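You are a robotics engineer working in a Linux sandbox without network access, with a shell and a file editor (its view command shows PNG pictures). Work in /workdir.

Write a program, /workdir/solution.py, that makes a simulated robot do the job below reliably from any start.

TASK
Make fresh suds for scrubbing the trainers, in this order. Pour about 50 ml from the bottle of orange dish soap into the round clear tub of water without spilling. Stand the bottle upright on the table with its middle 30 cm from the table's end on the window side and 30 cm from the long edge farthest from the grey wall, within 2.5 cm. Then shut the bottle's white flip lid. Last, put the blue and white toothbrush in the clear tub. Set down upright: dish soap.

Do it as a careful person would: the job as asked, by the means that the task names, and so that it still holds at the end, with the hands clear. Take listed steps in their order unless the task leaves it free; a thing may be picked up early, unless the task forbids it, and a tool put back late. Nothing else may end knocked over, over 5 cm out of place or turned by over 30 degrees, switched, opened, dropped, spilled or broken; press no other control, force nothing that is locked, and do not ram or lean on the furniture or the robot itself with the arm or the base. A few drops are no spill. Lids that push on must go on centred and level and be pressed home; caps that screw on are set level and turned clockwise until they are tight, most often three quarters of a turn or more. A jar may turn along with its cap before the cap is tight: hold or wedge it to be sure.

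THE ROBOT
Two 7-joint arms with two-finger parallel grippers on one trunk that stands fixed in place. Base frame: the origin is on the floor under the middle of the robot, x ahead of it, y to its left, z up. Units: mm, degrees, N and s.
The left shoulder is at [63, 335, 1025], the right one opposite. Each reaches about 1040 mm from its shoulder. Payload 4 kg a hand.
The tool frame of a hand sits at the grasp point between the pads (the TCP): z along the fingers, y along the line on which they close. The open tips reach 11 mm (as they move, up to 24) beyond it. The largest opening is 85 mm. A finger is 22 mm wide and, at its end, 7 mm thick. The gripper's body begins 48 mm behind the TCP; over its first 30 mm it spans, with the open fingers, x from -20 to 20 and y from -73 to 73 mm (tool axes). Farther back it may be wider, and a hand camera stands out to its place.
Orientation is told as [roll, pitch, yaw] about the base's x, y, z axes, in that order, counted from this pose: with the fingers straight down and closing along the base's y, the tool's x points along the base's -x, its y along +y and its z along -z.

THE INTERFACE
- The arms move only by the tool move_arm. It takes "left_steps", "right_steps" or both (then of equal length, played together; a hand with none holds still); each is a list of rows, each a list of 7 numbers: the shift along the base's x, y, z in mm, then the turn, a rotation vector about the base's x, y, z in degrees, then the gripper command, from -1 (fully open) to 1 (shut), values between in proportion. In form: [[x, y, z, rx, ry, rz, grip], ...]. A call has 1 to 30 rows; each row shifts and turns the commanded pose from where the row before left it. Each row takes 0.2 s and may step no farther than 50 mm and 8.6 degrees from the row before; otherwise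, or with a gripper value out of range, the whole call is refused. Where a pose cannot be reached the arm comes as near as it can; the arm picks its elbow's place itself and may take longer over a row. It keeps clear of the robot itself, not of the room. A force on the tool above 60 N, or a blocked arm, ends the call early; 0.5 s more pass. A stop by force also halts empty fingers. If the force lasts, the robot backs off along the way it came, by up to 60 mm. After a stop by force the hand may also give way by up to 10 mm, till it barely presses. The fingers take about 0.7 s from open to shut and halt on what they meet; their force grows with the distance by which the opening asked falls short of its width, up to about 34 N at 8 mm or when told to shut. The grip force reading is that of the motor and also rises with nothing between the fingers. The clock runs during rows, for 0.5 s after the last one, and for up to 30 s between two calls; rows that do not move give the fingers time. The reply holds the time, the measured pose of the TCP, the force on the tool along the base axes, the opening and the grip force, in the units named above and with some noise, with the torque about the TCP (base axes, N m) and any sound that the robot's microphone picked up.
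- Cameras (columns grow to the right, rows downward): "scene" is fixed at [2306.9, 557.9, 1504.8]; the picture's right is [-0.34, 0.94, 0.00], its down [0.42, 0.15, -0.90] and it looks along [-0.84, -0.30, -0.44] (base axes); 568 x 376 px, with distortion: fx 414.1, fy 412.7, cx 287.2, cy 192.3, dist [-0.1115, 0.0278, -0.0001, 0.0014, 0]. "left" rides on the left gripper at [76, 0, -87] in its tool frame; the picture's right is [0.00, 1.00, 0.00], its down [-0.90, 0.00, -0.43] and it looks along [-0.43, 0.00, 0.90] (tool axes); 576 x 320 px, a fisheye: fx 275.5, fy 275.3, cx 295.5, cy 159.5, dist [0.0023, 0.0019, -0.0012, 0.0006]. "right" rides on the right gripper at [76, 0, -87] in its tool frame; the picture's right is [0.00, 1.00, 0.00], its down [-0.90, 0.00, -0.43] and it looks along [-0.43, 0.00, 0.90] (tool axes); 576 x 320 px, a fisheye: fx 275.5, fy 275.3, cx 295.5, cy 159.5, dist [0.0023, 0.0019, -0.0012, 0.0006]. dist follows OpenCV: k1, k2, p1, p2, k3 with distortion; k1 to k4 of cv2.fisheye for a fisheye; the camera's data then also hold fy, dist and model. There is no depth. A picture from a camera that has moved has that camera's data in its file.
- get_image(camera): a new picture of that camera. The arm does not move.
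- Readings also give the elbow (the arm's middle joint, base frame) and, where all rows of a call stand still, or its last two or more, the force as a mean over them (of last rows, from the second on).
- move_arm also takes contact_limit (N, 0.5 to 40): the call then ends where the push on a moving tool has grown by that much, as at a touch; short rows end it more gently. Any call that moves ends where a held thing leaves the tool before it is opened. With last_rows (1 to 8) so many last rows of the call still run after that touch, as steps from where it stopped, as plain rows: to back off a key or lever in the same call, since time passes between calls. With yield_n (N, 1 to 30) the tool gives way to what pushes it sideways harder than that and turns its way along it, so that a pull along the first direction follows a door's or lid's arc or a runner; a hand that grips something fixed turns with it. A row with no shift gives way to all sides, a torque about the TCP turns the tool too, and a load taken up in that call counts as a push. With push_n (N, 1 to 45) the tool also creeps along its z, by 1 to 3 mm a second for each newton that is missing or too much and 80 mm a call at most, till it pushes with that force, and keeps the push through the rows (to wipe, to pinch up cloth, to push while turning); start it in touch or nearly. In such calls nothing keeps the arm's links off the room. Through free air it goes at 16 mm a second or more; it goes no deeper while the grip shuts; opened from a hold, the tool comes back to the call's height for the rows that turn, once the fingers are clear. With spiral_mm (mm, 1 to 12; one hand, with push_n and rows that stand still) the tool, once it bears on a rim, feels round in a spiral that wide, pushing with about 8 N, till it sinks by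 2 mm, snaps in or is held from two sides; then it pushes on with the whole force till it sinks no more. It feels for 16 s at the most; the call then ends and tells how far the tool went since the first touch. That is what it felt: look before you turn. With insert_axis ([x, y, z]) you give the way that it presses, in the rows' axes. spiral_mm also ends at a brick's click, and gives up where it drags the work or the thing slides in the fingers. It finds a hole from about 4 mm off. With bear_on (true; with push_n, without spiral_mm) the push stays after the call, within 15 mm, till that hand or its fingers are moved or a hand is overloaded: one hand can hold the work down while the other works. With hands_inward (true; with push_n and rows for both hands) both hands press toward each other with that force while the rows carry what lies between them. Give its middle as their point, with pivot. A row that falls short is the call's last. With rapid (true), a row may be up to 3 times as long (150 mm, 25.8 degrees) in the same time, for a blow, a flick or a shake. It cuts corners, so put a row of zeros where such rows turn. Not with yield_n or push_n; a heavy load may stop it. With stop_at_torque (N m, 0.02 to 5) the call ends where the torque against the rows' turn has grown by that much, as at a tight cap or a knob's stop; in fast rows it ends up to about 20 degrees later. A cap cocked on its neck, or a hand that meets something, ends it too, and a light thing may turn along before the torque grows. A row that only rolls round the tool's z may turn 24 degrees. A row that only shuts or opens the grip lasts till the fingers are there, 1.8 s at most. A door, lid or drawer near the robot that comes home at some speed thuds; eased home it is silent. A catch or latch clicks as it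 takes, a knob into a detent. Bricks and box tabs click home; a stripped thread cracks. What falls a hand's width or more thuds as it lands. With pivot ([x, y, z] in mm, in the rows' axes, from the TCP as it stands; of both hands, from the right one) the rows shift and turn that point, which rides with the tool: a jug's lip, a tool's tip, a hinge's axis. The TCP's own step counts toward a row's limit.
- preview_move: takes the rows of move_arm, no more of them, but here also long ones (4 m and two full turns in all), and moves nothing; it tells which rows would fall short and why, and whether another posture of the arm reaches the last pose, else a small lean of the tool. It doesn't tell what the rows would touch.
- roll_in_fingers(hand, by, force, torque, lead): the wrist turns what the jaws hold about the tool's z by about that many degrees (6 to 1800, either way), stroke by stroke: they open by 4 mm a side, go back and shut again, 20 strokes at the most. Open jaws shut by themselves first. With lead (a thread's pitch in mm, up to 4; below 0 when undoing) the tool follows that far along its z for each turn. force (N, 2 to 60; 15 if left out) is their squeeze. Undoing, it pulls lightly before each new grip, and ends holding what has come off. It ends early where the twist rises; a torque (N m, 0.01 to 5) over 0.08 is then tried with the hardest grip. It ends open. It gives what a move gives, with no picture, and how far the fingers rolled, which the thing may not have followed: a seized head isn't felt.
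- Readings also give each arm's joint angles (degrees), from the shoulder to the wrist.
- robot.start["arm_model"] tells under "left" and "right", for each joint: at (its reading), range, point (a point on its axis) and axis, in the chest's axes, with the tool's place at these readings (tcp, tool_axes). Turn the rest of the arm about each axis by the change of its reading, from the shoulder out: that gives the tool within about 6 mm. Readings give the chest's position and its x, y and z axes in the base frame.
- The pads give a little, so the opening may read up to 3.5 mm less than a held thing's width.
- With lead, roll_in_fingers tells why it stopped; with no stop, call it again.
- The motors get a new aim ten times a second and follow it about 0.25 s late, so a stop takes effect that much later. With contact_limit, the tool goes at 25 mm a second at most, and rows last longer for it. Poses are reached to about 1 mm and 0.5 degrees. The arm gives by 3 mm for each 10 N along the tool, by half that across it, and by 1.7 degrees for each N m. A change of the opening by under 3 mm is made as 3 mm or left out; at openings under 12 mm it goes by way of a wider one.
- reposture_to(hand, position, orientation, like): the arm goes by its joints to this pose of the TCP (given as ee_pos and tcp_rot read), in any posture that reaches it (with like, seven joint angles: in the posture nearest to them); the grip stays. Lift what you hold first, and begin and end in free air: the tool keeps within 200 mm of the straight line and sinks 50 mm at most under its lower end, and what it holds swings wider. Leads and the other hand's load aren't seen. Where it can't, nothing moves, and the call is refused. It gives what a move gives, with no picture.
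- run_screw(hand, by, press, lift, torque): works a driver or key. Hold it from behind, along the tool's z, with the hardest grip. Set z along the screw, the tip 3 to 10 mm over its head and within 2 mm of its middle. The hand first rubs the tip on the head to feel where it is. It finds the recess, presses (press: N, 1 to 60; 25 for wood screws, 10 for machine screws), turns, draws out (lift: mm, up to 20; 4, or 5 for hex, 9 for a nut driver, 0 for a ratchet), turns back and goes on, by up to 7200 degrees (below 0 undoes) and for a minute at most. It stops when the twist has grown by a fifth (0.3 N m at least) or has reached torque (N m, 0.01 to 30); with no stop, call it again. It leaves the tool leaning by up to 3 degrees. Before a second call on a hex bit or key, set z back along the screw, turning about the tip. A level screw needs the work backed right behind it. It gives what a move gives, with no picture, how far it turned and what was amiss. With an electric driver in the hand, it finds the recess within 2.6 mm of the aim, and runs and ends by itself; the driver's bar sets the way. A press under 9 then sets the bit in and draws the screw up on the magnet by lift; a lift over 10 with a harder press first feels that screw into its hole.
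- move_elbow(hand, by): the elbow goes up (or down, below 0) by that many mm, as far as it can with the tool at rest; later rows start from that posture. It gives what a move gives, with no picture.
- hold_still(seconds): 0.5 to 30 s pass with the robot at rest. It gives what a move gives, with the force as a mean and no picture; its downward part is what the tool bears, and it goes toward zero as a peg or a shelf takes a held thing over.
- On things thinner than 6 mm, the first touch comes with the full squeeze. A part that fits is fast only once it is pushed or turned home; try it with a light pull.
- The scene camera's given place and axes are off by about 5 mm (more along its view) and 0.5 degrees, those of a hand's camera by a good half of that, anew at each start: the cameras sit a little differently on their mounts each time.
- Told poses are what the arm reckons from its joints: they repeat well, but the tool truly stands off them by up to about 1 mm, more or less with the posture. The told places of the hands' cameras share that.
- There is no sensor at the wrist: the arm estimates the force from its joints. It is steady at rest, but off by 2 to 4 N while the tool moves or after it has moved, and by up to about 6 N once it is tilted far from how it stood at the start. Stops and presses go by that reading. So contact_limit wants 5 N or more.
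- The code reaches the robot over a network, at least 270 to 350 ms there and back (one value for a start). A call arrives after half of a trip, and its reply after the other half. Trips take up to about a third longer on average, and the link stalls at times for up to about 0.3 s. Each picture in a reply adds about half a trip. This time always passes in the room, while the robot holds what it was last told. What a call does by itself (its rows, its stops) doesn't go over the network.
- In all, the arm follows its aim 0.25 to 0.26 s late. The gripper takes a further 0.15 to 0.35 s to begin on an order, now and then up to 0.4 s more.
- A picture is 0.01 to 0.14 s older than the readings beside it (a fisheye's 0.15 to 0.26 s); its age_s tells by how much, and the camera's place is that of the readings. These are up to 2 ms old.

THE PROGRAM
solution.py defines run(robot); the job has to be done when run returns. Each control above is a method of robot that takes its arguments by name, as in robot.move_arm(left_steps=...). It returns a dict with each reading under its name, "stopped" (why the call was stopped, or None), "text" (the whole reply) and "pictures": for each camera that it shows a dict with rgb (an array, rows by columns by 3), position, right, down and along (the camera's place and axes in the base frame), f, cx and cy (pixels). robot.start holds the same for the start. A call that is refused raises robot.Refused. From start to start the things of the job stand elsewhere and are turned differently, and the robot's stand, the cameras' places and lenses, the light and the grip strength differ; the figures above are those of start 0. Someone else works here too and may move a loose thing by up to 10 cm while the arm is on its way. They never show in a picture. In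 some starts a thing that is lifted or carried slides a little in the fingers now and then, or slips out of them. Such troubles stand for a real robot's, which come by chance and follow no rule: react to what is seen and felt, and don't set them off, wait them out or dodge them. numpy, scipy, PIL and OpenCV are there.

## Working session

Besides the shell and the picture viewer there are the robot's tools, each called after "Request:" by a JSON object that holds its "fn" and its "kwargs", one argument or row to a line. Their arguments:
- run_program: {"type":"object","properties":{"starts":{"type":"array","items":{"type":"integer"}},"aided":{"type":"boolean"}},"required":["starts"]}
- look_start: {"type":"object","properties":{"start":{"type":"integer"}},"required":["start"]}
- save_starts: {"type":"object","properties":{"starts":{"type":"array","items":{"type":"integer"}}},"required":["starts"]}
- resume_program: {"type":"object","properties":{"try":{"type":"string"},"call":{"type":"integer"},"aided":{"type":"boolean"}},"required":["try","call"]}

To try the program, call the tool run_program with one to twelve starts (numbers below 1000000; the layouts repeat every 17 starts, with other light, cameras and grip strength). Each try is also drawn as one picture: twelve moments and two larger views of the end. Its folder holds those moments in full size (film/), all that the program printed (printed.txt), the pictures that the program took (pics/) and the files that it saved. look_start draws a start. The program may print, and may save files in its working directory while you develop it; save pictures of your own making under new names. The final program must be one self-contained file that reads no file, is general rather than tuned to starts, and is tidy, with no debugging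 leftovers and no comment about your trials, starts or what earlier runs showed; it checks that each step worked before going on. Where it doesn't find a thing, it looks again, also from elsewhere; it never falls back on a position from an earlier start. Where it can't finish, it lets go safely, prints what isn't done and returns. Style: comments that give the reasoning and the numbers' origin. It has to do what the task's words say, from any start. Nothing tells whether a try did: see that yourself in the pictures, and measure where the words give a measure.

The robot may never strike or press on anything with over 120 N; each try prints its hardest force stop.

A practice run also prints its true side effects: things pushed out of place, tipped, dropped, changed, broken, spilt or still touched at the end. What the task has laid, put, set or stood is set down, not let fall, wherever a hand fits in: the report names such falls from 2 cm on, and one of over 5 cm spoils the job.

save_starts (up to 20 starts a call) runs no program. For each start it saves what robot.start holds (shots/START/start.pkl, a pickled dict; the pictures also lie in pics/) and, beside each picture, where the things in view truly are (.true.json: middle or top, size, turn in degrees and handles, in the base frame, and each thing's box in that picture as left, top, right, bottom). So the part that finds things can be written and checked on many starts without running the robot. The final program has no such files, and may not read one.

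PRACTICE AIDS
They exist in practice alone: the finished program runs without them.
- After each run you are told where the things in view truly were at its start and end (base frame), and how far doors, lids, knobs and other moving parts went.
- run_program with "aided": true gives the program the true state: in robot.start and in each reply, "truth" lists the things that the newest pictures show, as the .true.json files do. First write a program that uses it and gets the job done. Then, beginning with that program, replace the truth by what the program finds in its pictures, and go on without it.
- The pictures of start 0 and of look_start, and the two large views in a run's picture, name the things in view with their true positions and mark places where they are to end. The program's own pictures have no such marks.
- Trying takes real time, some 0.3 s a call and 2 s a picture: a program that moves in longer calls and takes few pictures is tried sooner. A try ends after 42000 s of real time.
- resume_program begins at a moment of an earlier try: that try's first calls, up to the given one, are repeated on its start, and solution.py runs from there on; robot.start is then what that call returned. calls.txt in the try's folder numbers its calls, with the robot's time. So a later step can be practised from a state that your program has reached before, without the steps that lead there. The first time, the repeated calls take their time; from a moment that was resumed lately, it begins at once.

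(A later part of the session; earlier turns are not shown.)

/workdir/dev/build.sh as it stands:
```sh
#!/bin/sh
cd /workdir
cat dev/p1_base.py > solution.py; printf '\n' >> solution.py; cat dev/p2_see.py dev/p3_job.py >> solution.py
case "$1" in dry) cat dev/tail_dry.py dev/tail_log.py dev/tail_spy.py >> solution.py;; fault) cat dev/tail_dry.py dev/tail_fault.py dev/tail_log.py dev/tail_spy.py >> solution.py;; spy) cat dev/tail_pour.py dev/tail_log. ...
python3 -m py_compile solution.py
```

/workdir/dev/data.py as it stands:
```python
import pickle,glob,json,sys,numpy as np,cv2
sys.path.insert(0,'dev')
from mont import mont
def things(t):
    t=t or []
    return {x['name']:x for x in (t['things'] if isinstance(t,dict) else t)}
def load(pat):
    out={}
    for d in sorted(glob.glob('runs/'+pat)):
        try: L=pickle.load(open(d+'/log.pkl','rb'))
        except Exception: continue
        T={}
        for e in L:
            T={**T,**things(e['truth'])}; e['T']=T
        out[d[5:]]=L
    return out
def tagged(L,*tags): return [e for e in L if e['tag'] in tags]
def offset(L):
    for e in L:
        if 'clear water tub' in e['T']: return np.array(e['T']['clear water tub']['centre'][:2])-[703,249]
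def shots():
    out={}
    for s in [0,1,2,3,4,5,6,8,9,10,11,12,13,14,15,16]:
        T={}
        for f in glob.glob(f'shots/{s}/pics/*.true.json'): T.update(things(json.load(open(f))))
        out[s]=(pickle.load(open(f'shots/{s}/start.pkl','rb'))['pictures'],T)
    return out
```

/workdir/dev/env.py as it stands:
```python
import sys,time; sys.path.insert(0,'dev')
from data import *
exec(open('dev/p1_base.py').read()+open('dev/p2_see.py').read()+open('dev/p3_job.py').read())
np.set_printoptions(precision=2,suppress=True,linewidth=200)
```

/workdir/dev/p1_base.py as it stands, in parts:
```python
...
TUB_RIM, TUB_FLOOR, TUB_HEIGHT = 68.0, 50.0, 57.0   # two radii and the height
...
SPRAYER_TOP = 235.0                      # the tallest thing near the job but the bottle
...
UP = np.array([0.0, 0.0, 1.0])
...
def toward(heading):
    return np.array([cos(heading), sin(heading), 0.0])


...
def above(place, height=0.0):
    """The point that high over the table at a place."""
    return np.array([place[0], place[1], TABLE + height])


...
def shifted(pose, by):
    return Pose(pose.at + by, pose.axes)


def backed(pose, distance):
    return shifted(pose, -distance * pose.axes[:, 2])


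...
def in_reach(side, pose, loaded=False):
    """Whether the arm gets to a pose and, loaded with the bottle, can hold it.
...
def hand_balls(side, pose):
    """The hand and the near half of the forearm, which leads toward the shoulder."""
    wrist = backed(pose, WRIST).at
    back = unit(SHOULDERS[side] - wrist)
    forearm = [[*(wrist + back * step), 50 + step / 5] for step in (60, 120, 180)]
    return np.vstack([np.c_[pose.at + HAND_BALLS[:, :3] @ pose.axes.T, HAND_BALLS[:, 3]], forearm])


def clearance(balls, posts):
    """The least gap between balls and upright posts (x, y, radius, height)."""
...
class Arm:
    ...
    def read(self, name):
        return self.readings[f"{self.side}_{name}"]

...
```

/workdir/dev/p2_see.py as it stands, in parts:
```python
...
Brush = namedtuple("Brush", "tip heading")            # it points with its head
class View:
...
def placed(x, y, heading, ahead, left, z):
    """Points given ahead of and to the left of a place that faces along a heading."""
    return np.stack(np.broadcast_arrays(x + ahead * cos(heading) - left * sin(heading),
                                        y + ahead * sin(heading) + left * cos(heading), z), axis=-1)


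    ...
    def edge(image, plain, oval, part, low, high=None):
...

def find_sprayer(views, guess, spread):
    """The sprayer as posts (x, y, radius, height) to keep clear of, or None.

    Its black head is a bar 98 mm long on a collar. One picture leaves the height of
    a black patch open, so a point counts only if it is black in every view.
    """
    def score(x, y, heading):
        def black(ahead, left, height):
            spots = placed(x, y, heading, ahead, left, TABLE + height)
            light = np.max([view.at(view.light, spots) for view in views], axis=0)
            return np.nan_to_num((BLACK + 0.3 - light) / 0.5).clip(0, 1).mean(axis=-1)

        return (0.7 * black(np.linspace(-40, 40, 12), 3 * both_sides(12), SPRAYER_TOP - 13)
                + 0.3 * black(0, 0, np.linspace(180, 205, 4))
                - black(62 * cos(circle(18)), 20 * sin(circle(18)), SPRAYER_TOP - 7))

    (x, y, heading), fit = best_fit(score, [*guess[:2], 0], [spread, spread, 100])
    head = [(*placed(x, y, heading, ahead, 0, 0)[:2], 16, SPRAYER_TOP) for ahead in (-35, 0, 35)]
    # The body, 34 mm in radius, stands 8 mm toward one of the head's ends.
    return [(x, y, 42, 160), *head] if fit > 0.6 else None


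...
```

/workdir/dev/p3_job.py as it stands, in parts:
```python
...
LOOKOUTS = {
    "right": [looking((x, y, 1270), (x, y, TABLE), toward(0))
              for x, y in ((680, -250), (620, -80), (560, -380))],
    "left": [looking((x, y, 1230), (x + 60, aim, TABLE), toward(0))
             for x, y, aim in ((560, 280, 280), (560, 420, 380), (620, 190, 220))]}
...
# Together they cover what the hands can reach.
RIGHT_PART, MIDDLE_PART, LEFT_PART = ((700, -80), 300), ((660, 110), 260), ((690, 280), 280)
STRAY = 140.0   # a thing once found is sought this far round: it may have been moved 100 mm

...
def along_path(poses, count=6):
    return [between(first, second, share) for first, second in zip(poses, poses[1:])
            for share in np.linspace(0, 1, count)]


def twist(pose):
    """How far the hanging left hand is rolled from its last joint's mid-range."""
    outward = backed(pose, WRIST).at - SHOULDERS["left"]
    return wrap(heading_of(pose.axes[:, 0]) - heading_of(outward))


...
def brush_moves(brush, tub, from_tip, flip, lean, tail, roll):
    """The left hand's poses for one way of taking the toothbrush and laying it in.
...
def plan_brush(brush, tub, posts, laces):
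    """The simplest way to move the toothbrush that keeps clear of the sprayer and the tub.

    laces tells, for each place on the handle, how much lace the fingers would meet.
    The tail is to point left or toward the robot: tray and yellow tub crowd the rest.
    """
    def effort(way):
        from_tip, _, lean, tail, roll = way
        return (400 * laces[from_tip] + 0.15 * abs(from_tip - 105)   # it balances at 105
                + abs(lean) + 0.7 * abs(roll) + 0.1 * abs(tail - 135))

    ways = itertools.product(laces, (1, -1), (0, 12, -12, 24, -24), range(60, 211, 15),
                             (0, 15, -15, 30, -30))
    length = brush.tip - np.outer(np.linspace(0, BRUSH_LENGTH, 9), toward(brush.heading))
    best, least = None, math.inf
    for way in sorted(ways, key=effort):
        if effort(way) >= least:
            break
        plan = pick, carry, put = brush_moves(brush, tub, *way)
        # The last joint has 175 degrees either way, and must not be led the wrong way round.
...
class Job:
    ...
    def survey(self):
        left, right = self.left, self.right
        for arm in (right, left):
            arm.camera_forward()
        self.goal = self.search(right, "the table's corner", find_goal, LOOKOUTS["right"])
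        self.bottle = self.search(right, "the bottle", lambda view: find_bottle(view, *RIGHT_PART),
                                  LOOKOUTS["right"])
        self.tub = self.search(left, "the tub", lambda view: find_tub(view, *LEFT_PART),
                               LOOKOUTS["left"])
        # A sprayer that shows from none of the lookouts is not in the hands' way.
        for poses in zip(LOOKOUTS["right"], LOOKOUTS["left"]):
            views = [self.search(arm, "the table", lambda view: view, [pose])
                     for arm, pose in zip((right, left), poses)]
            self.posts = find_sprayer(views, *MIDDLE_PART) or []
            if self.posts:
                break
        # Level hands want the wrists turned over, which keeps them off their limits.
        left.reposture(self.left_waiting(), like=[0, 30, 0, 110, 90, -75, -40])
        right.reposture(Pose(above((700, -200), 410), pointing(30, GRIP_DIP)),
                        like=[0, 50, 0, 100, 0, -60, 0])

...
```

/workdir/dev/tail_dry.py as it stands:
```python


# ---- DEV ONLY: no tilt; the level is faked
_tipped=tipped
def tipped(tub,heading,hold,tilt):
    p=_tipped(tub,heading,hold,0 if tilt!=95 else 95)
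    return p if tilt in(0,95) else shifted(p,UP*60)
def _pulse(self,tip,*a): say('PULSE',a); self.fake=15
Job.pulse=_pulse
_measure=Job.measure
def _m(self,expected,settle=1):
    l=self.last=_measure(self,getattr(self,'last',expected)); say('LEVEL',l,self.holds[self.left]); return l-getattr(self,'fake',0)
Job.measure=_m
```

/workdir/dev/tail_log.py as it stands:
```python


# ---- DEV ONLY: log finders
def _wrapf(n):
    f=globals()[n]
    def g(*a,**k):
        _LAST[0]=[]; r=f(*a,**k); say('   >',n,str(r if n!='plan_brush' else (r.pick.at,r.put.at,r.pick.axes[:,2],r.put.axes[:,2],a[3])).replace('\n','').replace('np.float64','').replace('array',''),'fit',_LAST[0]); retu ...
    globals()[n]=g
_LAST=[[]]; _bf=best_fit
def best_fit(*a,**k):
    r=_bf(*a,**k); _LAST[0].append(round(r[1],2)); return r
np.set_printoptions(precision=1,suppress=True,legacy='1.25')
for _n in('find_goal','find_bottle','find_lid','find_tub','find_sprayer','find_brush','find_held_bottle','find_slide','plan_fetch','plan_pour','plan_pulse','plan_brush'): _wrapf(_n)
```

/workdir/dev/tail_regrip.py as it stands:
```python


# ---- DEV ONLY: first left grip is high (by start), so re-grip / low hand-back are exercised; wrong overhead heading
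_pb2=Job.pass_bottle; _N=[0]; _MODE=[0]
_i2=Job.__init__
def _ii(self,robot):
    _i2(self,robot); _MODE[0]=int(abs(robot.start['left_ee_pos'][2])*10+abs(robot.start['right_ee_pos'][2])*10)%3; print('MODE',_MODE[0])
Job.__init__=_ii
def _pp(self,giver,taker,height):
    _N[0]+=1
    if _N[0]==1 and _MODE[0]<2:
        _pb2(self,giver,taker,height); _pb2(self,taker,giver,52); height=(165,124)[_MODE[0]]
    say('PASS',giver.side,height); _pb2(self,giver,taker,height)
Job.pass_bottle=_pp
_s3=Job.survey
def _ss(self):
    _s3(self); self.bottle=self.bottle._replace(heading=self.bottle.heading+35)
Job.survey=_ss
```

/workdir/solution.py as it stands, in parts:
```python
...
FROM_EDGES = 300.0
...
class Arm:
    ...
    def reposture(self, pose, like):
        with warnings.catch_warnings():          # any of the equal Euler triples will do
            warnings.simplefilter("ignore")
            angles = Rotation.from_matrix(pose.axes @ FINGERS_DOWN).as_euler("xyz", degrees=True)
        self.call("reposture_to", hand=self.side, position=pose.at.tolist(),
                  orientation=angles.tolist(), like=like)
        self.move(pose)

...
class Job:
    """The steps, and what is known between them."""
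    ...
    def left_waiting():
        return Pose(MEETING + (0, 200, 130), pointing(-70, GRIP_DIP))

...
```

```bash
cd /workdir; cat > dev/t25.py <<'EOF'
exec(open('dev/env.py').read())
from multiprocessing import Pool
S=shots()
def posts_at(x,y,h): return [(x,y,42,160)]+[(*placed(x,y,h,a,0,0)[:2],16,235) for a in(-35,0,35)]
def gaps(plan,brush,posts):
    pick,carry,put=plan
    poses=along_path([pick,*carry,put])+along_path([shifted(pick, UP * SPRAYER_TOP), backed(pick, 90), pick], 4)+ along_path([put, backed(put, 70), LOOKOUTS["left"][0]])
    return min(clearance(hand_balls('left',p),posts) for p in poses)
def f(a):
    s,dx,dy=a; T=S[s][1]
    tub=above(T['clear water tub']['centre']); sp=tub+(-127,-141,0); br=T['blue toothbrush']; h=br['yaw']
    brush=Brush(above(br['centre'],7)+92*toward(h),h)
    try: p=plan_brush(brush,tub,posts_at(sp[0]+dx,sp[1]+dy,100),{k:0 for k in range(95,156,15)})
    except Trouble: return None
    return round(gaps(p,brush,posts_at(sp[0],sp[1],100)))
if __name__=='__main__':
    print(S[0][1]['clear water sprayer'],S[0][1]['water sprayer trigger'])
    D=[(2,dy) for dy in(-16,-8,0,8,16)]+[(8,0),(-6,0)]
    with Pool(4) as P:
        for s in S: print(s,P.map(f,[(s,*d) for d in D]))
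EOF
time python3 dev/t25.py
```

```text
{'name': 'clear water sprayer', 'centre': [576.0, 108.0, 837.0], 'size': [98.0, 67.0, 233.0], 'yaw': -80.0, 'tilt': 0, 'foot_top_z': [720.0, 953.0], 'box': [248, 158, 308, 240]} {'name': 'water sprayer trigger', 'centre': [569.0, 148.0, 908.0], 'handles': [[568.0, 156.0, 898.0]], 'moves': 'turns', 'axis': [-0.98, -0.17, 0.0], 'pivot': [572.0, 133.0, 932.0], 'now': -0.0, 'shut_open': [0.0, 24.0], 'box': [294, 201, 315, 224]}
0 [28, 40, 40, 52, 66, 40, 40]
1 [35, 40, 40, 50, 67, 40, 42]
2 [22, 22, 12, 22, 22, 22, 12]
3 [34, 45, 45, 45, 60, 45, 34]
4 [30, 37, 46, 48, 66, 46, 37]
5 [34, 38, 38, 49, 49, 64, 38]
6 [31, 40, 40, 43, 50, 40, 42]
8 [39, 39, 39, 44, 44, 39, 44]
9 [25, 35, 14, 14, 9, 14, 35]
10 [28, 39, 39, 47, 62, 39, 39]
11 [28, 39, 39, 52, 65, 39, 39]
12 [44, 44, 44, 44, 44, 53, 44]
13 [35, 40, 40, 43, 50, 40, 42]
14 [13, 13, 13, 13, None, 13, 13]
15 [28, 36, 46, 48, 66, 46, 46]
16 [44, 44, 44, 56, 63, 44, 44]
real	1m0.901s
user	1m49.140s
sys	0m0.148s
```

```bash
cd /workdir; cat > dev/t26.py <<'EOF'
exec(open('dev/t25.py').read().split('def f(a)')[0])
for s in (14,9,2):
    T=S[s][1]; tub=above(T['clear water tub']['centre']); sp=tub+(-127,-141,0); br=T['blue toothbrush']; h=br['yaw']
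    brush=Brush(above(br['centre'],7)+92*toward(h),h); posts=posts_at(sp[0],sp[1],100); R=[]
    print(s,'tub',tub[:2],'spr',sp[:2],'brush',br['centre'],h)
    for way in itertools.product((80,95,110,125,140,155),(1,-1),(0,12,-12,24,-24,36,-36),range(30,211,15),(0,15,-15,30,-30)):
        plan=pick,carry,put=brush_moves(brush,tub,*way)
        if (max(abs(twist(pick)), abs(twist(put))) > 135 or abs(twist(put) - twist(pick)) > 160 or not in_reach("left", put)): continue
        A=along_path([pick,*carry,put]); B=along_path([shifted(pick, UP * SPRAYER_TOP), backed(pick, 90), pick], 4); C=along_path([put, backed(put, 70), LOOKOUTS["left"][0]])
        if not all(in_reach('left',p) for p in A+B+C): continue
        g=[min(clearance(hand_balls('left',p),posts) for p in X) for X in (B,A[6:12],A[12:],C)]
        R.append((round(min(g)),way,np.round(g).tolist(),round(25+clearance(hand_balls("left", pick), [(*tub[:2], TUB_RIM, TUB_HEIGHT)]))))
    R.sort(key=lambda r:-r[0]); print(len(R))
    for r in R[:4]: print('  ',r)
    for r in [r for r in R if r[1][0]>=95 and abs(r[1][2])<30 and r[1][3]>=60][:3]: print('  now',r)
EOF
time python3 dev/t26.py
```

```text
14 tub [803. 199.] spr [676.  58.] brush [667.0, 226.0, 730.0] 88.0
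365
   (60, (95, -1, -24, 30, 30), [70.0, 70.0, 76.0, 60.0], 40)
   (55, (80, -1, -12, 30, 30), [55.0, 55.0, 81.0, 69.0], 42)
   (55, (110, -1, -24, 30, 30), [55.0, 55.0, 86.0, 67.0], 35)
   (49, (80, -1, -24, 30, 30), [85.0, 66.0, 66.0, 49.0], 47)
  now (13, (95, -1, 0, 60, 15), [13.0, 13.0, 41.0, 38.0], 34)
  now (13, (95, -1, 0, 60, 30), [13.0, 13.0, 63.0, 52.0], 34)
  now (2, (95, 1, 12, 210, -30), [2.0, 21.0, 95.0, 95.0], 32)
9 tub [703. 349.] spr [576. 208.] brush [546.0, 356.0, 728.0] 127.0
834
   (47, (80, 1, 0, 210, -30), [47.0, 47.0, 115.0, 60.0], 74)
   (36, (110, -1, -24, 30, 30), [44.0, 44.0, 86.0, 36.0], 68)
   (35, (95, 1, 0, 210, -30), [35.0, 35.0, 102.0, 59.0], 62)
   (34, (80, -1, -12, 30, 30), [44.0, 44.0, 81.0, 34.0], 83)
  now (35, (95, 1, 0, 210, -30), [35.0, 35.0, 102.0, 59.0], 62)
  now (25, (110, 1, 0, 210, -30), [25.0, 25.0, 89.0, 59.0], 51)
  now (23, (110, -1, -12, 60, 30), [23.0, 23.0, 30.0, 29.0], 59)
2 tub [753. 349.] spr [626. 208.] brush [602.0, 368.0, 729.0] 111.0
826
   (37, (155, -1, -36, 30, 30), [37.0, 38.0, 80.0, 37.0], 38)
   (36, (125, -1, -24, 30, 30), [36.0, 36.0, 94.0, 36.0], 47)
   (35, (95, -1, -12, 30, 30), [36.0, 36.0, 92.0, 35.0], 59)
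   (31, (125, -1, -24, 45, 30), [36.0, 36.0, 52.0, 31.0], 47)
  now (22, (110, -1, -12, 60, 30), [22.0, 22.0, 30.0, 30.0], 50)
  now (21, (95, -1, -12, 60, 30), [36.0, 36.0, 22.0, 21.0], 59)
  now (14, (125, 1, 0, 210, -30), [14.0, 14.0, 76.0, 42.0], 37)
real	0m13.413s
user	0m13.378s
sys	0m0.051s
```

```bash
cd /workdir; python3 - <<'EOF'
def sub(path, pairs):
    s=open(path).read()
    for a,b in pairs:
        assert s.count(a)==1,(s.count(a),a)
        s=s.replace(a,b)
    open(path,'w').write(s)
sub('dev/p3_job.py',[
('''    The tail is to point left or toward the robot: tray and yellow tub crowd the rest.
''','''    The tail is to point left or toward the robot. Under 60 degrees it comes near the
    tray, and the yellow tub crowds the rest.
'''),
('''                + abs(lean) + 0.7 * abs(roll) + 0.1 * abs(tail - 135))
''','''                + abs(lean) + 0.7 * abs(roll) + 0.1 * abs(tail - 135) + 1.5 * max(60 - tail, 0))
'''),
('range(60, 211, 15)','range(30, 211, 15)'),
('''RIGHT_PART, MIDDLE_PART, LEFT_PART = ((700, -80), 300), ((660, 110), 260), ((690, 280), 280)
''','''RIGHT_PART, LEFT_PART = ((700, -80), 300), ((690, 280), 280)
'''),
('''find_sprayer(views, *MIDDLE_PART)''','''find_sprayer(views, self.goal[0] - FROM_EDGES)'''),
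])
sub('dev/p2_see.py',[
('def find_sprayer(views, guess, spread):','def find_sprayer(views, table_edge):'),
('''    a black patch open, so a point counts only if it is black in every view.
''','''    a black patch open, so a point counts only if it is black in every view. The
    fingers are black too, but from the lookouts they show short of the table's edge.
'''),
('''    (x, y, heading), fit = best_fit(score, [*guess[:2], 0], [spread, spread, 100])
''','''    # It matters where the hands work: 400 mm into the table, between the two lookouts.
    (x, y, heading), fit = best_fit(score, [table_edge + 200, 110, 0], [200, 260, 100])
'''),
])
EOF
sed -i 's/between the two lookouts\./across their common part./' dev/p2_see.py
python3 dev/t25.py | tail -16
cat >> dev/tail_regrip.py <<'EOF'
_fs=find_sprayer
def find_sprayer(views,edge):
    p=_fs(views,edge); true_y=None
    return p and [(x,y+10,r,h) for x,y,r,h in p]
EOF
sh dev/build.sh; awk 'length>100{print FILENAME": "FNR": "length}' solution.py; cat dev/tail_dry.py dev/tail_regrip.py dev/tail_log.py dev/tail_spy.py >> solution.py; python3 -m py_compile solution.py
```

```text
0 [28, 40, 40, 52, 66, 40, 40]
1 [35, 40, 40, 50, 67, 40, 42]
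2 [22, 22, 12, 22, 29, 22, 12]
3 [34, 45, 45, 45, 60, 45, 34]
4 [30, 37, 46, 48, 66, 46, 37]
5 [34, 38, 38, 49, 49, 64, 38]
6 [31, 40, 40, 43, 50, 40, 42]
8 [39, 39, 39, 44, 44, 39, 44]
9 [25, 35, 14, 14, 9, 14, 35]
10 [28, 39, 39, 47, 62, 39, 39]
11 [28, 39, 39, 52, 65, 39, 39]
12 [44, 44, 44, 44, 44, 53, 44]
13 [35, 40, 40, 43, 50, 40, 42]
14 [13, 40, 40, 40, 60, 40, 40]
15 [28, 36, 46, 48, 66, 46, 46]
16 [44, 44, 44, 56, 63, 44, 44]
```

Request:
{"fn": "run_program", "kwargs": {
  "starts": [12,14,1,3,2,9,5,11,8,31],
  "aided": true
}}

```text
start 12: the program ran to its end; ended at 283 s after 129 calls; force stops 0; side effects: none; picture: runs/024_start12/film.png
truly, at the start (base frame, mm): dish soap bottle middle [610.0, -117.0, 843.0], turned -72.0 degrees; clear water tub middle [703.0, 149.0, 748.0], turned 180.0 degrees; shoe washing table top [997.0, -115.0, 720.0], turned 180.0 degrees; dish soap flip lid middle [617.0, -138.0, 987.0], turned to 88.0 degrees (shut 0.0, open 150.0); blue toothbrush middle [567.0, 343.0, 728.0], turned 13.0 degrees; water sprayer trigger middle [569.0, 48.0, 908.0], turned to -0.0 degrees (shut 0.0, open 24.0); clear water sprayer middle [576.0, 8.0, 837.0], turned -80.0 degrees
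truly, at the end (base frame, mm): dish soap bottle middle [798.0, -291.0, 843.0], turned -135.0 degrees; clear water tub middle [703.0, 149.0, 748.0], turned 180.0 degrees; shoe washing table top [997.0, -115.0, 720.0], turned 180.0 degrees; dish soap flip lid middle [798.0, -291.0, 973.0], turned to -0.0 degrees (shut 0.0, open 150.0); blue toothbrush middle [711.0, 180.0, 769.0], turned -106.0 degrees; water sprayer trigger middle [569.0, 48.0, 908.0], turned to -0.0 degrees (shut 0.0, open 24.0); clear water sprayer middle [576.0, 8.0, 837.0], turned -80.0 degrees; green brush pot middle [632.0, -250.0, 763.0], turned 180.0 degrees; red brush pot middle [532.0, -268.0, 763.0], turned 180.0 degrees; beige shoelace middle [598.0, 244.0, 722.0]; beige shoelace middle [604.0, 239.0, 723.0]
truly, parts that move: dish soap flip lid turns from 0 (shut) to 150 (open) degrees: 88 at the start, -0 to 88.3 on the way, -0 at the end; water sprayer trigger turns from 0 (shut) to 24 (open) degrees: -0 at the start, -0 to -0 on the way, -0 at the end; white right trainer tongue turns from 0 (shut) to 150 (open) degrees: 150 at the start, 150 to 150 on the way, 150 at the end; white left trainer tongue turns from 0 (shut) to 150 (open) degrees: 45.8 at the start, 45.8 to 45.8 on the way, 45.8 at the end
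MODE 0
The level has sunk by 15.9 mm: 52 ml are poured.
Done: pouring the soap.
Done: standing the bottle.
Done: shutting the lid.
Done: putting the toothbrush in the tub.

start 14: the program ran to its end; ended at 298 s after 129 calls; force stops 0; side effects: none; picture: runs/024_start14/film.png
truly, at the start (base frame, mm): dish soap bottle middle [705.0, -79.0, 843.0], turned -72.0 degrees; clear water tub middle [803.0, 199.0, 748.0], turned 180.0 degrees; shoe washing table top [1097.0, -65.0, 720.0], turned 180.0 degrees; dish soap flip lid middle [712.0, -100.0, 987.0], turned to 88.0 degrees (shut 0.0, open 150.0); blue toothbrush middle [667.0, 226.0, 730.0], turned 88.0 degrees; water sprayer trigger middle [669.0, 98.0, 908.0], turned to -0.0 degrees (shut 0.0, open 24.0); clear water sprayer middle [676.0, 58.0, 837.0], turned -80.0 degrees
truly, at the end (base frame, mm): dish soap bottle middle [892.0, -246.0, 843.0], turned -135.0 degrees; clear water tub middle [803.0, 199.0, 748.0], turned 180.0 degrees; shoe washing table top [1097.0, -65.0, 720.0], turned 180.0 degrees; dish soap flip lid middle [892.0, -246.0, 973.0], turned to -0.0 degrees (shut 0.0, open 150.0); blue toothbrush middle [831.0, 214.0, 769.0], turned -153.0 degrees; water sprayer trigger middle [669.0, 98.0, 908.0], turned to -0.0 degrees (shut 0.0, open 24.0); clear water sprayer middle [676.0, 58.0, 837.0], turned -80.0 degrees; red brush pot middle [632.0, -218.0, 763.0], turned 180.0 degrees; green brush pot middle [732.0, -200.0, 763.0], turned 180.0 degrees; beige shoelace middle [699.0, 294.0, 722.0]; beige shoelace middle [705.0, 288.0, 723.0]
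truly, parts that move: dish soap flip lid turns from 0 (shut) to 150 (open) degrees: 88 at the start, -0 to 88.4 on the way, -0 at the end; water sprayer trigger turns from 0 (shut) to 24 (open) degrees: -0 at the start, -0 to -0 on the way, -0 at the end; white right trainer tongue turns from 0 (shut) to 150 (open) degrees: 150 at the start, 150 to 150 on the way, 150 at the end
MODE 0
The level has sunk by 15.8 mm: 52 ml are poured.
Done: pouring the soap.
Done: standing the bottle.
Done: shutting the lid.
Done: putting the toothbrush in the tub.

start 1: the program ran to its end; ended at 295 s after 127 calls; force stops 0; side effects: none; picture: runs/024_start1/film.png
truly, at the start (base frame, mm): dish soap bottle middle [796.0, -109.0, 843.0], turned -72.0 degrees; clear water tub middle [703.0, 249.0, 748.0], turned 180.0 degrees; shoe washing table top [997.0, -15.0, 720.0], turned 180.0 degrees; dish soap flip lid middle [803.0, -130.0, 987.0], turned to 88.0 degrees (shut 0.0, open 150.0); blue toothbrush middle [504.0, 265.0, 728.0], turned -92.0 degrees; water sprayer trigger middle [569.0, 148.0, 908.0], turned to -0.0 degrees (shut 0.0, open 24.0); clear water sprayer middle [576.0, 108.0, 837.0], turned -80.0 degrees; red brush pot middle [532.0, -168.0, 763.0], turned 180.0 degrees; green brush pot middle [632.0, -150.0, 763.0], turned 180.0 degrees
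truly, at the end (base frame, mm): dish soap bottle middle [794.0, -200.0, 843.0], turned -134.0 degrees; clear water tub middle [703.0, 249.0, 748.0], turned 180.0 degrees; shoe washing table top [997.0, -15.0, 720.0], turned 180.0 degrees; dish soap flip lid middle [794.0, -200.0, 973.0], turned to -0.0 degrees (shut 0.0, open 150.0); blue toothbrush middle [694.0, 279.0, 769.0], turned -75.0 degrees; water sprayer trigger middle [569.0, 148.0, 908.0], turned to -0.0 degrees (shut 0.0, open 24.0); clear water sprayer middle [576.0, 108.0, 837.0], turned -80.0 degrees; red brush pot middle [532.0, -168.0, 763.0], turned 180.0 degrees; green brush pot middle [632.0, -150.0, 763.0], turned 180.0 degrees; beige shoelace middle [604.0, 339.0, 723.0]; beige shoelace middle [599.0, 344.0, 722.0]
truly, parts that move: dish soap flip lid turns from 0 (shut) to 150 (open) degrees: 88 at the start, -0 to 88.4 on the way, -0 at the end; water sprayer trigger turns from 0 (shut) to 24 (open) degrees: -0 at the start, -0 to -0 on the way, -0 at the end; white left trainer tongue turns from 0 (shut) to 150 (open) degrees: 45.8 at the start, 45.8 to 45.8 on the way, 45.8 at the end; white right trainer tongue turns from 0 (shut) to 150 (open) degrees: 150 at the start, 150 to 150 on the way, 150 at the end
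MODE 0
The level has sunk by 14.9 mm: 49 ml are poured.
Done: pouring the soap.
Done: standing the bottle.
Done: shutting the lid.
Done: putting the toothbrush in the tub.

start 3: the program ran to its end; ended at 316 s after 140 calls; force stops 0; side effects: none; picture: runs/024_start3/film.png
truly, at the start (base frame, mm): dish soap bottle middle [633.0, 23.0, 843.0], turned -72.0 degrees; clear water tub middle [803.0, 299.0, 748.0], turned 180.0 degrees; dish soap flip lid middle [640.0, 2.0, 987.0], turned to 88.0 degrees (shut 0.0, open 150.0); blue toothbrush middle [656.0, 460.0, 728.0], turned 41.0 degrees; water sprayer trigger middle [669.0, 198.0, 908.0], turned to -0.0 degrees (shut 0.0, open 24.0); red brush pot middle [632.0, -118.0, 763.0], turned 180.0 degrees; clear water sprayer middle [676.0, 158.0, 837.0], turned -80.0 degrees
truly, at the end (base frame, mm): dish soap bottle middle [892.0, -147.0, 843.0], turned -134.0 degrees; clear water tub middle [803.0, 299.0, 748.0], turned 180.0 degrees; shoe washing table top [1097.0, 35.0, 720.0], turned 180.0 degrees; dish soap flip lid middle [892.0, -147.0, 973.0], turned to -0.0 degrees (shut 0.0, open 150.0); blue toothbrush middle [810.0, 330.0, 769.0], turned -105.0 degrees; water sprayer trigger middle [669.0, 198.0, 908.0], turned to -0.0 degrees (shut 0.0, open 24.0); clear water sprayer middle [676.0, 158.0, 837.0], turned -80.0 degrees; red brush pot middle [632.0, -118.0, 763.0], turned 180.0 degrees; green brush pot middle [732.0, -100.0, 763.0], turned 180.0 degrees; beige shoelace middle [704.0, 389.0, 723.0]; beige shoelace middle [699.0, 393.0, 722.0]
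truly, parts that move: dish soap flip lid turns from 0 (shut) to 150 (open) degrees: 88 at the start, -0 to 88.3 on the way, -0 at the end; water sprayer trigger turns from 0 (shut) to 24 (open) degrees: -0 at the start, -0 to -0 on the way, -0 at the end; white right trainer tongue turns from 0 (shut) to 150 (open) degrees: 150 at the start, 150 to 150 on the way, 150 at the end
MODE 0
The level has sunk by 14.5 mm: 48 ml are poured.
Done: pouring the soap.
Done: standing the bottle.
Done: shutting the lid.
Once more: the left hand ended 154 mm off its aim (stopped in row 18 (left hand): the held thing left the tool; the commanded pose is now the measured one).
Done: putting the toothbrush in the tub.

start 2: the program ran to its end; ended at 246 s after 109 calls; force stops 0; side effects: none; picture: runs/024_start2/film.png
truly, at the start (base frame, mm): dish soap bottle middle [653.0, 90.0, 843.0], turned -72.0 degrees; clear water tub middle [753.0, 349.0, 748.0], turned 180.0 degrees; shoe washing table top [1047.0, 85.0, 720.0], turned 180.0 degrees; dish soap flip lid middle [660.0, 69.0, 987.0], turned to 88.0 degrees (shut 0.0, open 150.0); blue toothbrush middle [602.0, 368.0, 729.0], turned 111.0 degrees; water sprayer trigger middle [619.0, 248.0, 908.0], turned to -0.0 degrees (shut 0.0, open 24.0); clear water sprayer middle [626.0, 208.0, 837.0], turned -80.0 degrees
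truly, at the end (base frame, mm): dish soap bottle middle [843.0, -100.0, 843.0], turned -135.0 degrees; clear water tub middle [753.0, 349.0, 748.0], turned 180.0 degrees; shoe washing table top [1047.0, 85.0, 720.0], turned 180.0 degrees; dish soap flip lid middle [843.0, -100.0, 973.0], turned to -0.0 degrees (shut 0.0, open 150.0); blue toothbrush middle [776.0, 371.0, 769.0], turned -137.0 degrees; water sprayer trigger middle [619.0, 248.0, 908.0], turned to -0.0 degrees (shut 0.0, open 24.0); clear water sprayer middle [626.0, 208.0, 837.0], turned -80.0 degrees; red brush pot middle [582.0, -68.0, 763.0], turned 180.0 degrees; green brush pot middle [682.0, -50.0, 763.0], turned 180.0 degrees; beige shoelace middle [654.0, 439.0, 723.0]; beige shoelace middle [649.0, 445.0, 722.0]
truly, parts that move: dish soap flip lid turns from 0 (shut) to 150 (open) degrees: 88 at the start, -0 to 88.3 on the way, -0 at the end; water sprayer trigger turns from 0 (shut) to 24 (open) degrees: -0 at the start, -0 to -0 on the way, -0 at the end; white right trainer tongue turns from 0 (shut) to 150 (open) degrees: 150 at the start, 150 to 150 on the way, 150 at the end
MODE 1
The level has sunk by 15.2 mm: 50 ml are poured.
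Done: pouring the soap.
Done: standing the bottle.
Done: shutting the lid.
Done: putting the toothbrush in the tub.

start 9: the program ran to its end; ended at 249 s after 109 calls; force stops 0; side effects: none; picture: runs/024_start9/film.png
truly, at the start (base frame, mm): dish soap bottle middle [599.0, 72.0, 843.0], turned -72.0 degrees; clear water tub middle [703.0, 349.0, 748.0], turned 180.0 degrees; shoe washing table top [997.0, 85.0, 720.0], turned 180.0 degrees; dish soap flip lid middle [606.0, 51.0, 987.0], turned to 88.0 degrees (shut 0.0, open 150.0); blue toothbrush middle [546.0, 356.0, 728.0], turned 127.0 degrees; water sprayer trigger middle [569.0, 248.0, 908.0], turned to -0.0 degrees (shut 0.0, open 24.0); clear water sprayer middle [576.0, 208.0, 837.0], turned -80.0 degrees; red brush pot middle [532.0, -68.0, 763.0], turned 180.0 degrees; green brush pot middle [632.0, -50.0, 763.0], turned 180.0 degrees
truly, at the end (base frame, mm): dish soap bottle middle [793.0, -99.0, 843.0], turned -135.0 degrees; clear water tub middle [703.0, 349.0, 748.0], turned 180.0 degrees; shoe washing table top [997.0, 85.0, 720.0], turned 180.0 degrees; dish soap flip lid middle [793.0, -99.0, 973.0], turned to -0.0 degrees (shut 0.0, open 150.0); blue toothbrush middle [710.0, 380.0, 769.0], turned -105.0 degrees; water sprayer trigger middle [569.0, 248.0, 908.0], turned to -0.0 degrees (shut 0.0, open 24.0); clear water sprayer middle [576.0, 208.0, 837.0], turned -80.0 degrees; red brush pot middle [532.0, -68.0, 763.0], turned 180.0 degrees; green brush pot middle [632.0, -50.0, 763.0], turned 180.0 degrees; beige shoelace middle [604.0, 439.0, 723.0]; beige shoelace middle [598.0, 444.0, 722.0]; yellow soap tub middle [751.0, 169.0, 764.0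], turned -163.0 degrees
truly, parts that move: dish soap flip lid turns from 0 (shut) to 150 (open) degrees: 88 at the start, -0 to 88.3 on the way, -0 at the end; water sprayer trigger turns from 0 (shut) to 24 (open) degrees: -0 at the start, -0 to -0 on the way, -0 at the end; white right trainer tongue turns from 0 (shut) to 150 (open) degrees: 150 at the start, 150 to 150 on the way, 150 at the end
MODE 1
The level has sunk by 14.4 mm: 47 ml are poured.
Done: pouring the soap.
Done: standing the bottle.
Done: shutting the lid.
Done: putting the toothbrush in the tub.

start 5: the program ran to its end; ended at 15 s after 10 calls; force stops 0; side effects: none; picture: runs/024_start5/film.png
truly, at the start (base frame, mm): dish soap bottle middle [790.0, -96.0, 843.0], turned -72.0 degrees; clear water tub middle [753.0, 249.0, 748.0], turned 180.0 degrees; shoe washing table top [1047.0, -15.0, 720.0], turned 180.0 degrees; dish soap flip lid middle [797.0, -117.0, 987.0], turned to 88.0 degrees (shut 0.0, open 150.0); blue toothbrush middle [579.0, 292.0, 730.0], turned 75.0 degrees; water sprayer trigger middle [619.0, 148.0, 908.0], turned to -0.0 degrees (shut 0.0, open 24.0); clear water sprayer middle [626.0, 108.0, 837.0], turned -80.0 degrees
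truly, at the end (base frame, mm): dish soap bottle middle [790.0, -96.0, 843.0], turned -72.0 degrees; clear water tub middle [753.0, 249.0, 748.0], turned 180.0 degrees; shoe washing table top [1047.0, -15.0, 720.0], turned 180.0 degrees; dish soap flip lid middle [797.0, -117.0, 987.0], turned to 88.0 degrees (shut 0.0, open 150.0); blue toothbrush middle [579.0, 292.0, 730.0], turned 75.0 degrees; water sprayer trigger middle [619.0, 148.0, 908.0], turned to -0.0 degrees (shut 0.0, open 24.0); clear water sprayer middle [626.0, 108.0, 837.0], turned -80.0 degrees; beige shoelace middle [654.0, 339.0, 723.0]; beige shoelace middle [648.0, 344.0, 722.0]; red brush pot middle [582.0, -168.0, 763.0], turned 180.0 degrees; green brush pot middle [682.0, -150.0, 763.0], turned 180.0 degrees
truly, parts that move: dish soap flip lid turns from 0 (shut) to 150 (open) degrees: 88 at the start, 88 to 88 on the way, 88 at the end; water sprayer trigger turns from 0 (shut) to 24 (open) degrees: -0 at the start, -0 to -0 on the way, -0 at the end
MODE 1
Stopped: the left arm refused reposture_to: it found no way there; nothing moved.
Not done: pouring the soap; standing the bottle; shutting the lid; putting the toothbrush in the tub.

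start 11: the program ran to its end; ended at 250 s after 110 calls; force stops 0; side effects: none; picture: runs/024_start11/film.png
truly, at the start (base frame, mm): dish soap bottle middle [599.0, -19.0, 843.0], turned -72.0 degrees; clear water tub middle [703.0, 249.0, 748.0], turned 180.0 degrees; shoe washing table top [997.0, -15.0, 720.0], turned 180.0 degrees; dish soap flip lid middle [606.0, -40.0, 987.0], turned to 88.0 degrees (shut 0.0, open 150.0); blue toothbrush middle [576.0, 210.0, 728.0], turned -52.0 degrees; water sprayer trigger middle [569.0, 148.0, 908.0], turned to -0.0 degrees (shut 0.0, open 24.0); clear water sprayer middle [576.0, 108.0, 837.0], turned -80.0 degrees; red brush pot middle [532.0, -168.0, 763.0], turned 180.0 degrees; green brush pot middle [632.0, -150.0, 763.0], turned 180.0 degrees
truly, at the end (base frame, mm): dish soap bottle middle [800.0, -201.0, 843.0], turned -135.0 degrees; clear water tub middle [703.0, 249.0, 748.0], turned 180.0 degrees; shoe washing table top [997.0, -15.0, 720.0], turned 180.0 degrees; dish soap flip lid middle [800.0, -201.0, 973.0], turned to -0.0 degrees (shut 0.0, open 150.0); blue toothbrush middle [684.0, 275.0, 769.0], turned -61.0 degrees; water sprayer trigger middle [569.0, 148.0, 908.0], turned to -0.0 degrees (shut 0.0, open 24.0); clear water sprayer middle [576.0, 108.0, 837.0], turned -80.0 degrees; green brush pot middle [632.0, -150.0, 763.0], turned 180.0 degrees; red brush pot middle [532.0, -168.0, 763.0], turned 180.0 degrees; beige shoelace middle [604.0, 339.0, 723.0]; beige shoelace middle [598.0, 344.0, 722.0]
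truly, parts that move: dish soap flip lid turns from 0 (shut) to 150 (open) degrees: 88 at the start, -0 to 88.3 on the way, -0 at the end; water sprayer trigger turns from 0 (shut) to 24 (open) degrees: -0 at the start, -0 to -0 on the way, -0 at the end; white right trainer tongue turns from 0 (shut) to 150 (open) degrees: 150 at the start, 150 to 150 on the way, 150 at the end
MODE 1
The level has sunk by 15.2 mm: 50 ml are poured.
Done: pouring the soap.
Done: standing the bottle.
Done: shutting the lid.
Done: putting the toothbrush in the tub.

start 8: the program ran to its end; ended at 227 s after 100 calls; force stops 0; side effects: none; picture: runs/024_start8/film.png
truly, at the start (base frame, mm): dish soap bottle middle [641.0, -43.0, 843.0], turned -72.0 degrees; clear water tub middle [703.0, 199.0, 748.0], turned 180.0 degrees; shoe washing table top [997.0, -65.0, 720.0], turned 180.0 degrees; dish soap flip lid middle [648.0, -64.0, 987.0], turned to 88.0 degrees (shut 0.0, open 150.0); blue toothbrush middle [581.0, 366.0, 728.0], turned 34.0 degrees; water sprayer trigger middle [569.0, 98.0, 908.0], turned to -0.0 degrees (shut 0.0, open 24.0); clear water sprayer middle [576.0, 58.0, 837.0], turned -80.0 degrees
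truly, at the end (base frame, mm): dish soap bottle middle [795.0, -246.0, 843.0], turned -135.0 degrees; clear water tub middle [702.0, 197.0, 748.0], turned -180.0 degrees; shoe washing table top [997.0, -65.0, 720.0], turned 180.0 degrees; dish soap flip lid middle [795.0, -246.0, 973.0], turned to -0.0 degrees (shut 0.0, open 150.0); blue toothbrush middle [711.0, 227.0, 769.0], turned -104.0 degrees; water sprayer trigger middle [569.0, 98.0, 908.0], turned to -0.0 degrees (shut 0.0, open 24.0); clear water sprayer middle [576.0, 58.0, 837.0], turned -80.0 degrees; red brush pot middle [532.0, -218.0, 763.0], turned 180.0 degrees; green brush pot middle [632.0, -200.0, 763.0], turned 180.0 degrees; beige shoelace middle [596.0, 293.0, 724.0]; beige shoelace middle [602.0, 292.0, 722.0]
truly, parts that move: dish soap flip lid turns from 0 (shut) to 150 (open) degrees: 88 at the start, -0 to 88.2 on the way, -0 at the end; water sprayer trigger turns from 0 (shut) to 24 (open) degrees: -0 at the start, -0 to -0 on the way, -0 at the end; white right trainer tongue turns from 0 (shut) to 150 (open) degrees: 150 at the start, 150 to 150 on the way, 150 at the end
MODE 2
The level has sunk by 15.2 mm: 50 ml are poured.
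Done: pouring the soap.
Done: standing the bottle.
Done: shutting the lid.
Done: putting the toothbrush in the tub.

start 31: the program ran to its end; ended at 286 s after 129 calls; force stops 0; side effects: none; picture: runs/024_start31/film.png
truly, at the start (base frame, mm): dish soap bottle middle [705.0, -79.0, 843.0], turned -72.0 degrees; clear water tub middle [803.0, 199.0, 748.0], turned 180.0 degrees; shoe washing table top [1097.0, -65.0, 720.0], turned 180.0 degrees; dish soap flip lid middle [712.0, -100.0, 987.0], turned to 88.0 degrees (shut 0.0, open 150.0); blue toothbrush middle [667.0, 226.0, 730.0], turned 88.0 degrees; water sprayer trigger middle [669.0, 98.0, 908.0], turned to -0.0 degrees (shut 0.0, open 24.0)
truly, at the end (base frame, mm): dish soap bottle middle [892.0, -253.0, 843.0], turned -134.0 degrees; clear water tub middle [803.0, 199.0, 748.0], turned 180.0 degrees; shoe washing table top [1097.0, -65.0, 720.0], turned 180.0 degrees; dish soap flip lid middle [892.0, -253.0, 973.0], turned to -0.0 degrees (shut 0.0, open 150.0); blue toothbrush middle [831.0, 214.0, 769.0], turned -153.0 degrees; water sprayer trigger middle [669.0, 98.0, 908.0], turned to -0.0 degrees (shut 0.0, open 24.0); clear water sprayer middle [676.0, 58.0, 837.0], turned -80.0 degrees; red brush pot middle [632.0, -218.0, 763.0], turned 180.0 degrees; green brush pot middle [732.0, -200.0, 763.0], turned 180.0 degrees; beige shoelace middle [699.0, 294.0, 722.0]; beige shoelace middle [705.0, 288.0, 723.0]
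truly, parts that move: dish soap flip lid turns from 0 (shut) to 150 (open) degrees: 88 at the start, -0 to 88.3 on the way, -0 at the end; water sprayer trigger turns from 0 (shut) to 24 (open) degrees: -0 at the start, -0 to -0 on the way, -0 at the end; white right trainer tongue turns from 0 (shut) to 150 (open) degrees: 150 at the start, 150 to 150 on the way, 150 at the end
MODE 0
The level has sunk by 15.5 mm: 51 ml are poured.
Done: pouring the soap.
Done: standing the bottle.
Done: shutting the lid.
Done: putting the toothbrush in the tub.
```

```bash
cd /workdir
cut -c1-200 runs/024_start5/dbg.txt; echo; for d in runs/01[2-7]* runs/02[34]*; do [ -f $d/dbg.txt ] && echo "$(basename $d) $(grep 'left p=' $d/dbg.txt | grep -B1 -m1 'survey/reposture reposture_to left' | sed 's/.*t=\([0-9.]*\).*q=\(\[[^]]*\]\).*/\1 \2/' | tr '\n' ' ')"; done | sed 's/, /,/g' | head -70
```

```text
#1 [3] t=3.2 pour_soap/_ss/survey/camera_forward 8 right p=[356.2, -121.8, 1205.8] F=[0.3, 0.3, -0.5]  w=85.2 q=[62, 8, 34, 70, -5, 104, 5] el=[94, -279, 1441]  
#2 [5] t=6.3 pour_soap/_ss/survey/camera_forward 8 left p=[418.7, 188.7, 1116.4] F=[-1.5, -0.5, -1.0]  w=85.2 q=[71, 15, 67, 84, -14, 90, 26] el=[106, 222, 1429]  
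#3 [8] t=9.3 _ss/survey/search/move 11 right p=[648.8, -250.2, 1158.8] F=[-0.2, -0.4, -1.1]  w=85.2 q=[36, 24, 44, 66, -18, 71, 4] el=[204, -234, 1408]  
#4 [10] PIC 3 right pour_soap/_ss/survey/search/look
   > find_goal [ 840.7 -195.5  720. ] fit [0.91]
#5 [12] PIC 4 right pour_soap/_ss/survey/search/look
   > find_bottle Bottle(foot=([787.7, -91.7, 720. ]), heading=-69.04928656639073, level=119.08115913045688) fit [0.89, 0.75]
#6 [14] t=13.3 _ss/survey/search/move 8 left p=[542.2, 280.0, 1115.8] F=[-0.5, 0.2, -0.4]  w=85.2 q=[86, 2, 81, 102, 2, 46, -6] el=[72, 311, 1445]  
#7 [17] PIC 5 left pour_soap/_ss/survey/search/look
   > find_tub [751.  250.9 720. ] fit [0.86]
#8 [18] PIC 6 right pour_soap/_ss/survey/search/look
#9 [20] PIC 7 left pour_soap/_ss/survey/search/look
   > find_sprayer [(628.2390756419778, 108.70107694166565, 42, 160), (631.9471744220253, 73.89805978169214, 16, 235.0), (628.2390756419778, 108.70107694166565, 16, 235.0), (624.5309768619303, 143.5040
REFUSED reposture_to it found no way there; nothing moved

012_start0 13.1 [38,1,31,101,5,46,-10] 22.9 [-13,20,18,119,99,-93,-41] 
012_start2 13.8 [8,2,0,100,6,46,-12] 23.4 [-22,20,6,118,101,-89,-41] 
012_start3 13.7 [36,2,28,101,5,46,-10] 23.7 [-12,20,18,119,100,-93,-41] 
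012_start9 13.6 [-6,3,-15,100,7,46,-12] 23.7 [-12,20,19,119,100,-93,-41] 
013_start18 14.6 [52,1,44,102,5,46,-10] 25.3 [-10,20,21,119,99,-94,-40] 
013_start21 14.6 [41,1,33,101,5,46,-11] 24.9 [-11,20,20,119,100,-94,-41] 
013_start22 12.7 [90,13,98,102,-21,49,15] 23.1 [-11,20,19,119,100,-93,-41] 
013_start23 13.3 [11,2,2,100,6,46,-12] 23.3 [-12,20,18,118,100,-93,-41] 
013_start25 14.1 [29,1,21,101,5,46,-10] 24.1 [-13,20,18,119,100,-93,-41] 
013_start27 14.6 [20,1,12,101,6,45,-11] 24.6 [-12,20,18,119,100,-93,-41] 
013_start28 14.2 [20,2,12,101,6,46,-12] 23.9 [-12,20,18,118,100,-93,-41] 
013_start29 14.2 [33,1,26,101,5,46,-10] 24.0 [-12,20,18,119,100,-93,-41] 
013_start30 21.1 [93,5,91,102,-4,46,-1] 35.5 [-11,20,20,119,99,-94,-41] 
013_start31 14.0 [24,2,16,101,6,46,-11] 23.8 [-12,20,19,119,99,-94,-41] 
013_start32 12.9 [94,5,93,102,-6,46,0] 22.7 [-11,20,20,119,99,-94,-41] 
013_start33 14.1 [40,2,32,101,4,46,-10] 24.5 [-12,20,19,119,99,-94,-41] 
014_start27 14.5 [20,1,12,101,6,46,-11] 25.0 [-12,20,18,119,99,-94,-40] 
014_start28 14.2 [20,2,11,101,6,46,-12] 23.9 [-12,20,18,119,100,-93,-41] 
014_start33 14.3 [40,1,32,101,6,46,-11] 24.9 [-11,20,20,119,100,-94,-41] 
014_start34 13.4 [18,2,10,100,5,46,-11] 23.1 [-13,20,18,118,100,-93,-41] 
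014_start36 13.9 [53,1,46,102,4,46,-10] 24.4 [-18,20,11,118,100,-91,-41] 
014_start37 14.1 [-112,-8,-110,99,-10,46,5] 25.2 [-12,20,18,119,100,-93,-41] 
014_start46 14.3 [19,2,11,101,6,46,-12] 24.2 [-12,20,18,119,100,-93,-41] 
014_start9 13.2 [-5,2,-14,100,7,46,-13] 23.4 [-12,20,19,119,100,-94,-41] 
015_start0 13.3 [38,1,31,102,5,45,-11] 23.1 [-12,20,19,119,99,-94,-40] 
015_start18 14.7 [51,1,44,102,4,46,-10] 25.5 [-10,20,21,119,99,-94,-41] 
015_start3 13.5 [36,1,28,101,5,46,-10] 23.5 [-13,20,18,118,100,-93,-41] 
015_start31 14.2 [24,1,16,101,6,46,-11] 23.9 [-13,20,18,119,100,-93,-41] 
015_start33 14.3 [40,1,32,101,5,46,-11] 24.9 [-12,20,19,119,100,-94,-41] 
015_start9 13.4 [-5,2,-14,100,7,46,-12] 23.6 [-12,20,18,119,100,-93,-41] 
017_start1 13.4 [87,2,83,102,1,46,-5] 23.9 [-11,20,20,119,100,-94,-41] 
017_start10 13.2 [47,1,40,101,4,46,-10] 23.8 [-11,20,20,119,100,-94,-41] 
017_start11 13.4 [93,11,98,102,-16,47,10] 25.4 [-11,20,20,119,99,-94,-40] 
017_start2 13.9 [8,2,0,100,6,46,-11] 23.7 [-22,20,6,118,101,-89,-42] 
017_start4 13.9 [79,1,74,102,3,46,-8] 24.6 [-10,20,21,119,99,-94,-40] 
017_start5 13.5 [86,2,81,102,1,46,-6] 23.7 [-10,20,21,119,99,-94,-41] 
017_start6 13.8 [-11,3,-21,100,7,46,-12] 23.8 [-12,20,18,119,100,-93,-41] 
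017_start8 14.7 [19,2,11,101,6,46,-11] 24.6 [-21,19,7,118,101,-89,-42] 
023_start0 13.0 [38,1,31,102,5,46,-10] 22.9 [-12,20,19,119,99,-94,-41] 
023_start1 13.2 [87,2,83,102,0,46,-5] 23.7 [-11,20,20,119,99,-94,-41] 
023_start10 13.2 [47,1,40,101,4,46,-10] 23.7 [-12,20,19,119,99,-93,-41] 
023_start11 13.1 [93,10,98,102,-15,47,10] 25.3 [-11,20,19,118,100,-94,-41] 
023_start12 13.3 [89,3,86,102,-2,46,-3] 23.0 [-10,20,21,119,99,-94,-41] 
023_start2 13.9 [9,2,0,100,7,46,-12] 23.7 [-21,20,7,118,101,-89,-42] 
023_start3 13.5 [36,1,28,101,6,46,-11] 23.6 [-12,20,19,119,99,-93,-41] 
023_start4 13.6 [80,1,74,102,3,46,-8] 24.2 [-11,20,20,119,99,-94,-41] 
023_start5 13.7 [87,2,82,102,2,46,-7] 23.8 [-11,20,20,119,99,-94,-41] 
023_start6 13.7 [-11,3,-21,100,8,46,-13] 23.8 [-12,20,18,118,100,-93,-41] 
023_start8 14.5 [19,2,11,101,6,46,-11] 24.2 [-22,19,6,118,101,-89,-42] 
023_start9 13.2 [-4,2,-14,100,7,46,-13] 23.4 [-12,20,19,118,100,-93,-41] 
024_start1 13.2 [86,2,82,102,0,46,-5] 23.6 [-12,20,19,119,99,-94,-41] 
024_start11 13.0 [93,10,98,102,-15,47,10] 25.2 [-11,20,20,119,99,-94,-41] 
024_start12 13.4 [90,4,87,102,-2,46,-3] 23.1 [-11,20,20,119,99,-94,-41] 
024_start14 14.3 [92,4,90,102,-4,46,-1] 24.6 [-10,20,21,119,99,-94,-41] 
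024_start2 13.8 [8,2,0,100,6,46,-12] 23.3 [-21,19,6,118,101,-89,-42] 
024_start3 13.4 [36,1,28,102,5,46,-11] 23.4 [-12,20,18,119,99,-93,-41] 
024_start31 14.2 [24,2,16,101,5,46,-11] 23.9 [-13,20,18,119,100,-93,-41] 
024_start5 
024_start8 14.5 [19,1,11,101,6,45,-11] 24.1 [-21,19,7,118,101,-89,-42] 
024_start9 13.2 [-5,2,-14,100,7,46,-12] 23.3 [-12,20,19,119,99,-94,-41] 
```

```bash
cd /workdir; sh dev/build.sh; cat >> solution.py <<'EOF'


def run(robot):
    job=Job(robot); left=job.left; pose=job.left_waiting()
    print(left.read('joint angles'))
    for off in ((0,0,0),(0,0,0),(0,50,0),(0,100,0),(50,100,0),(0,0,50)):
        try:
            left.reposture(shifted(pose,np.array(off)),like=[0,30,0,110,90,-75,-40]); print('ok',off,left.read('joint angles'),job.left.readings['time']); break
        except Trouble as t: print(off,t)
EOF
```

```text
(no output)
```

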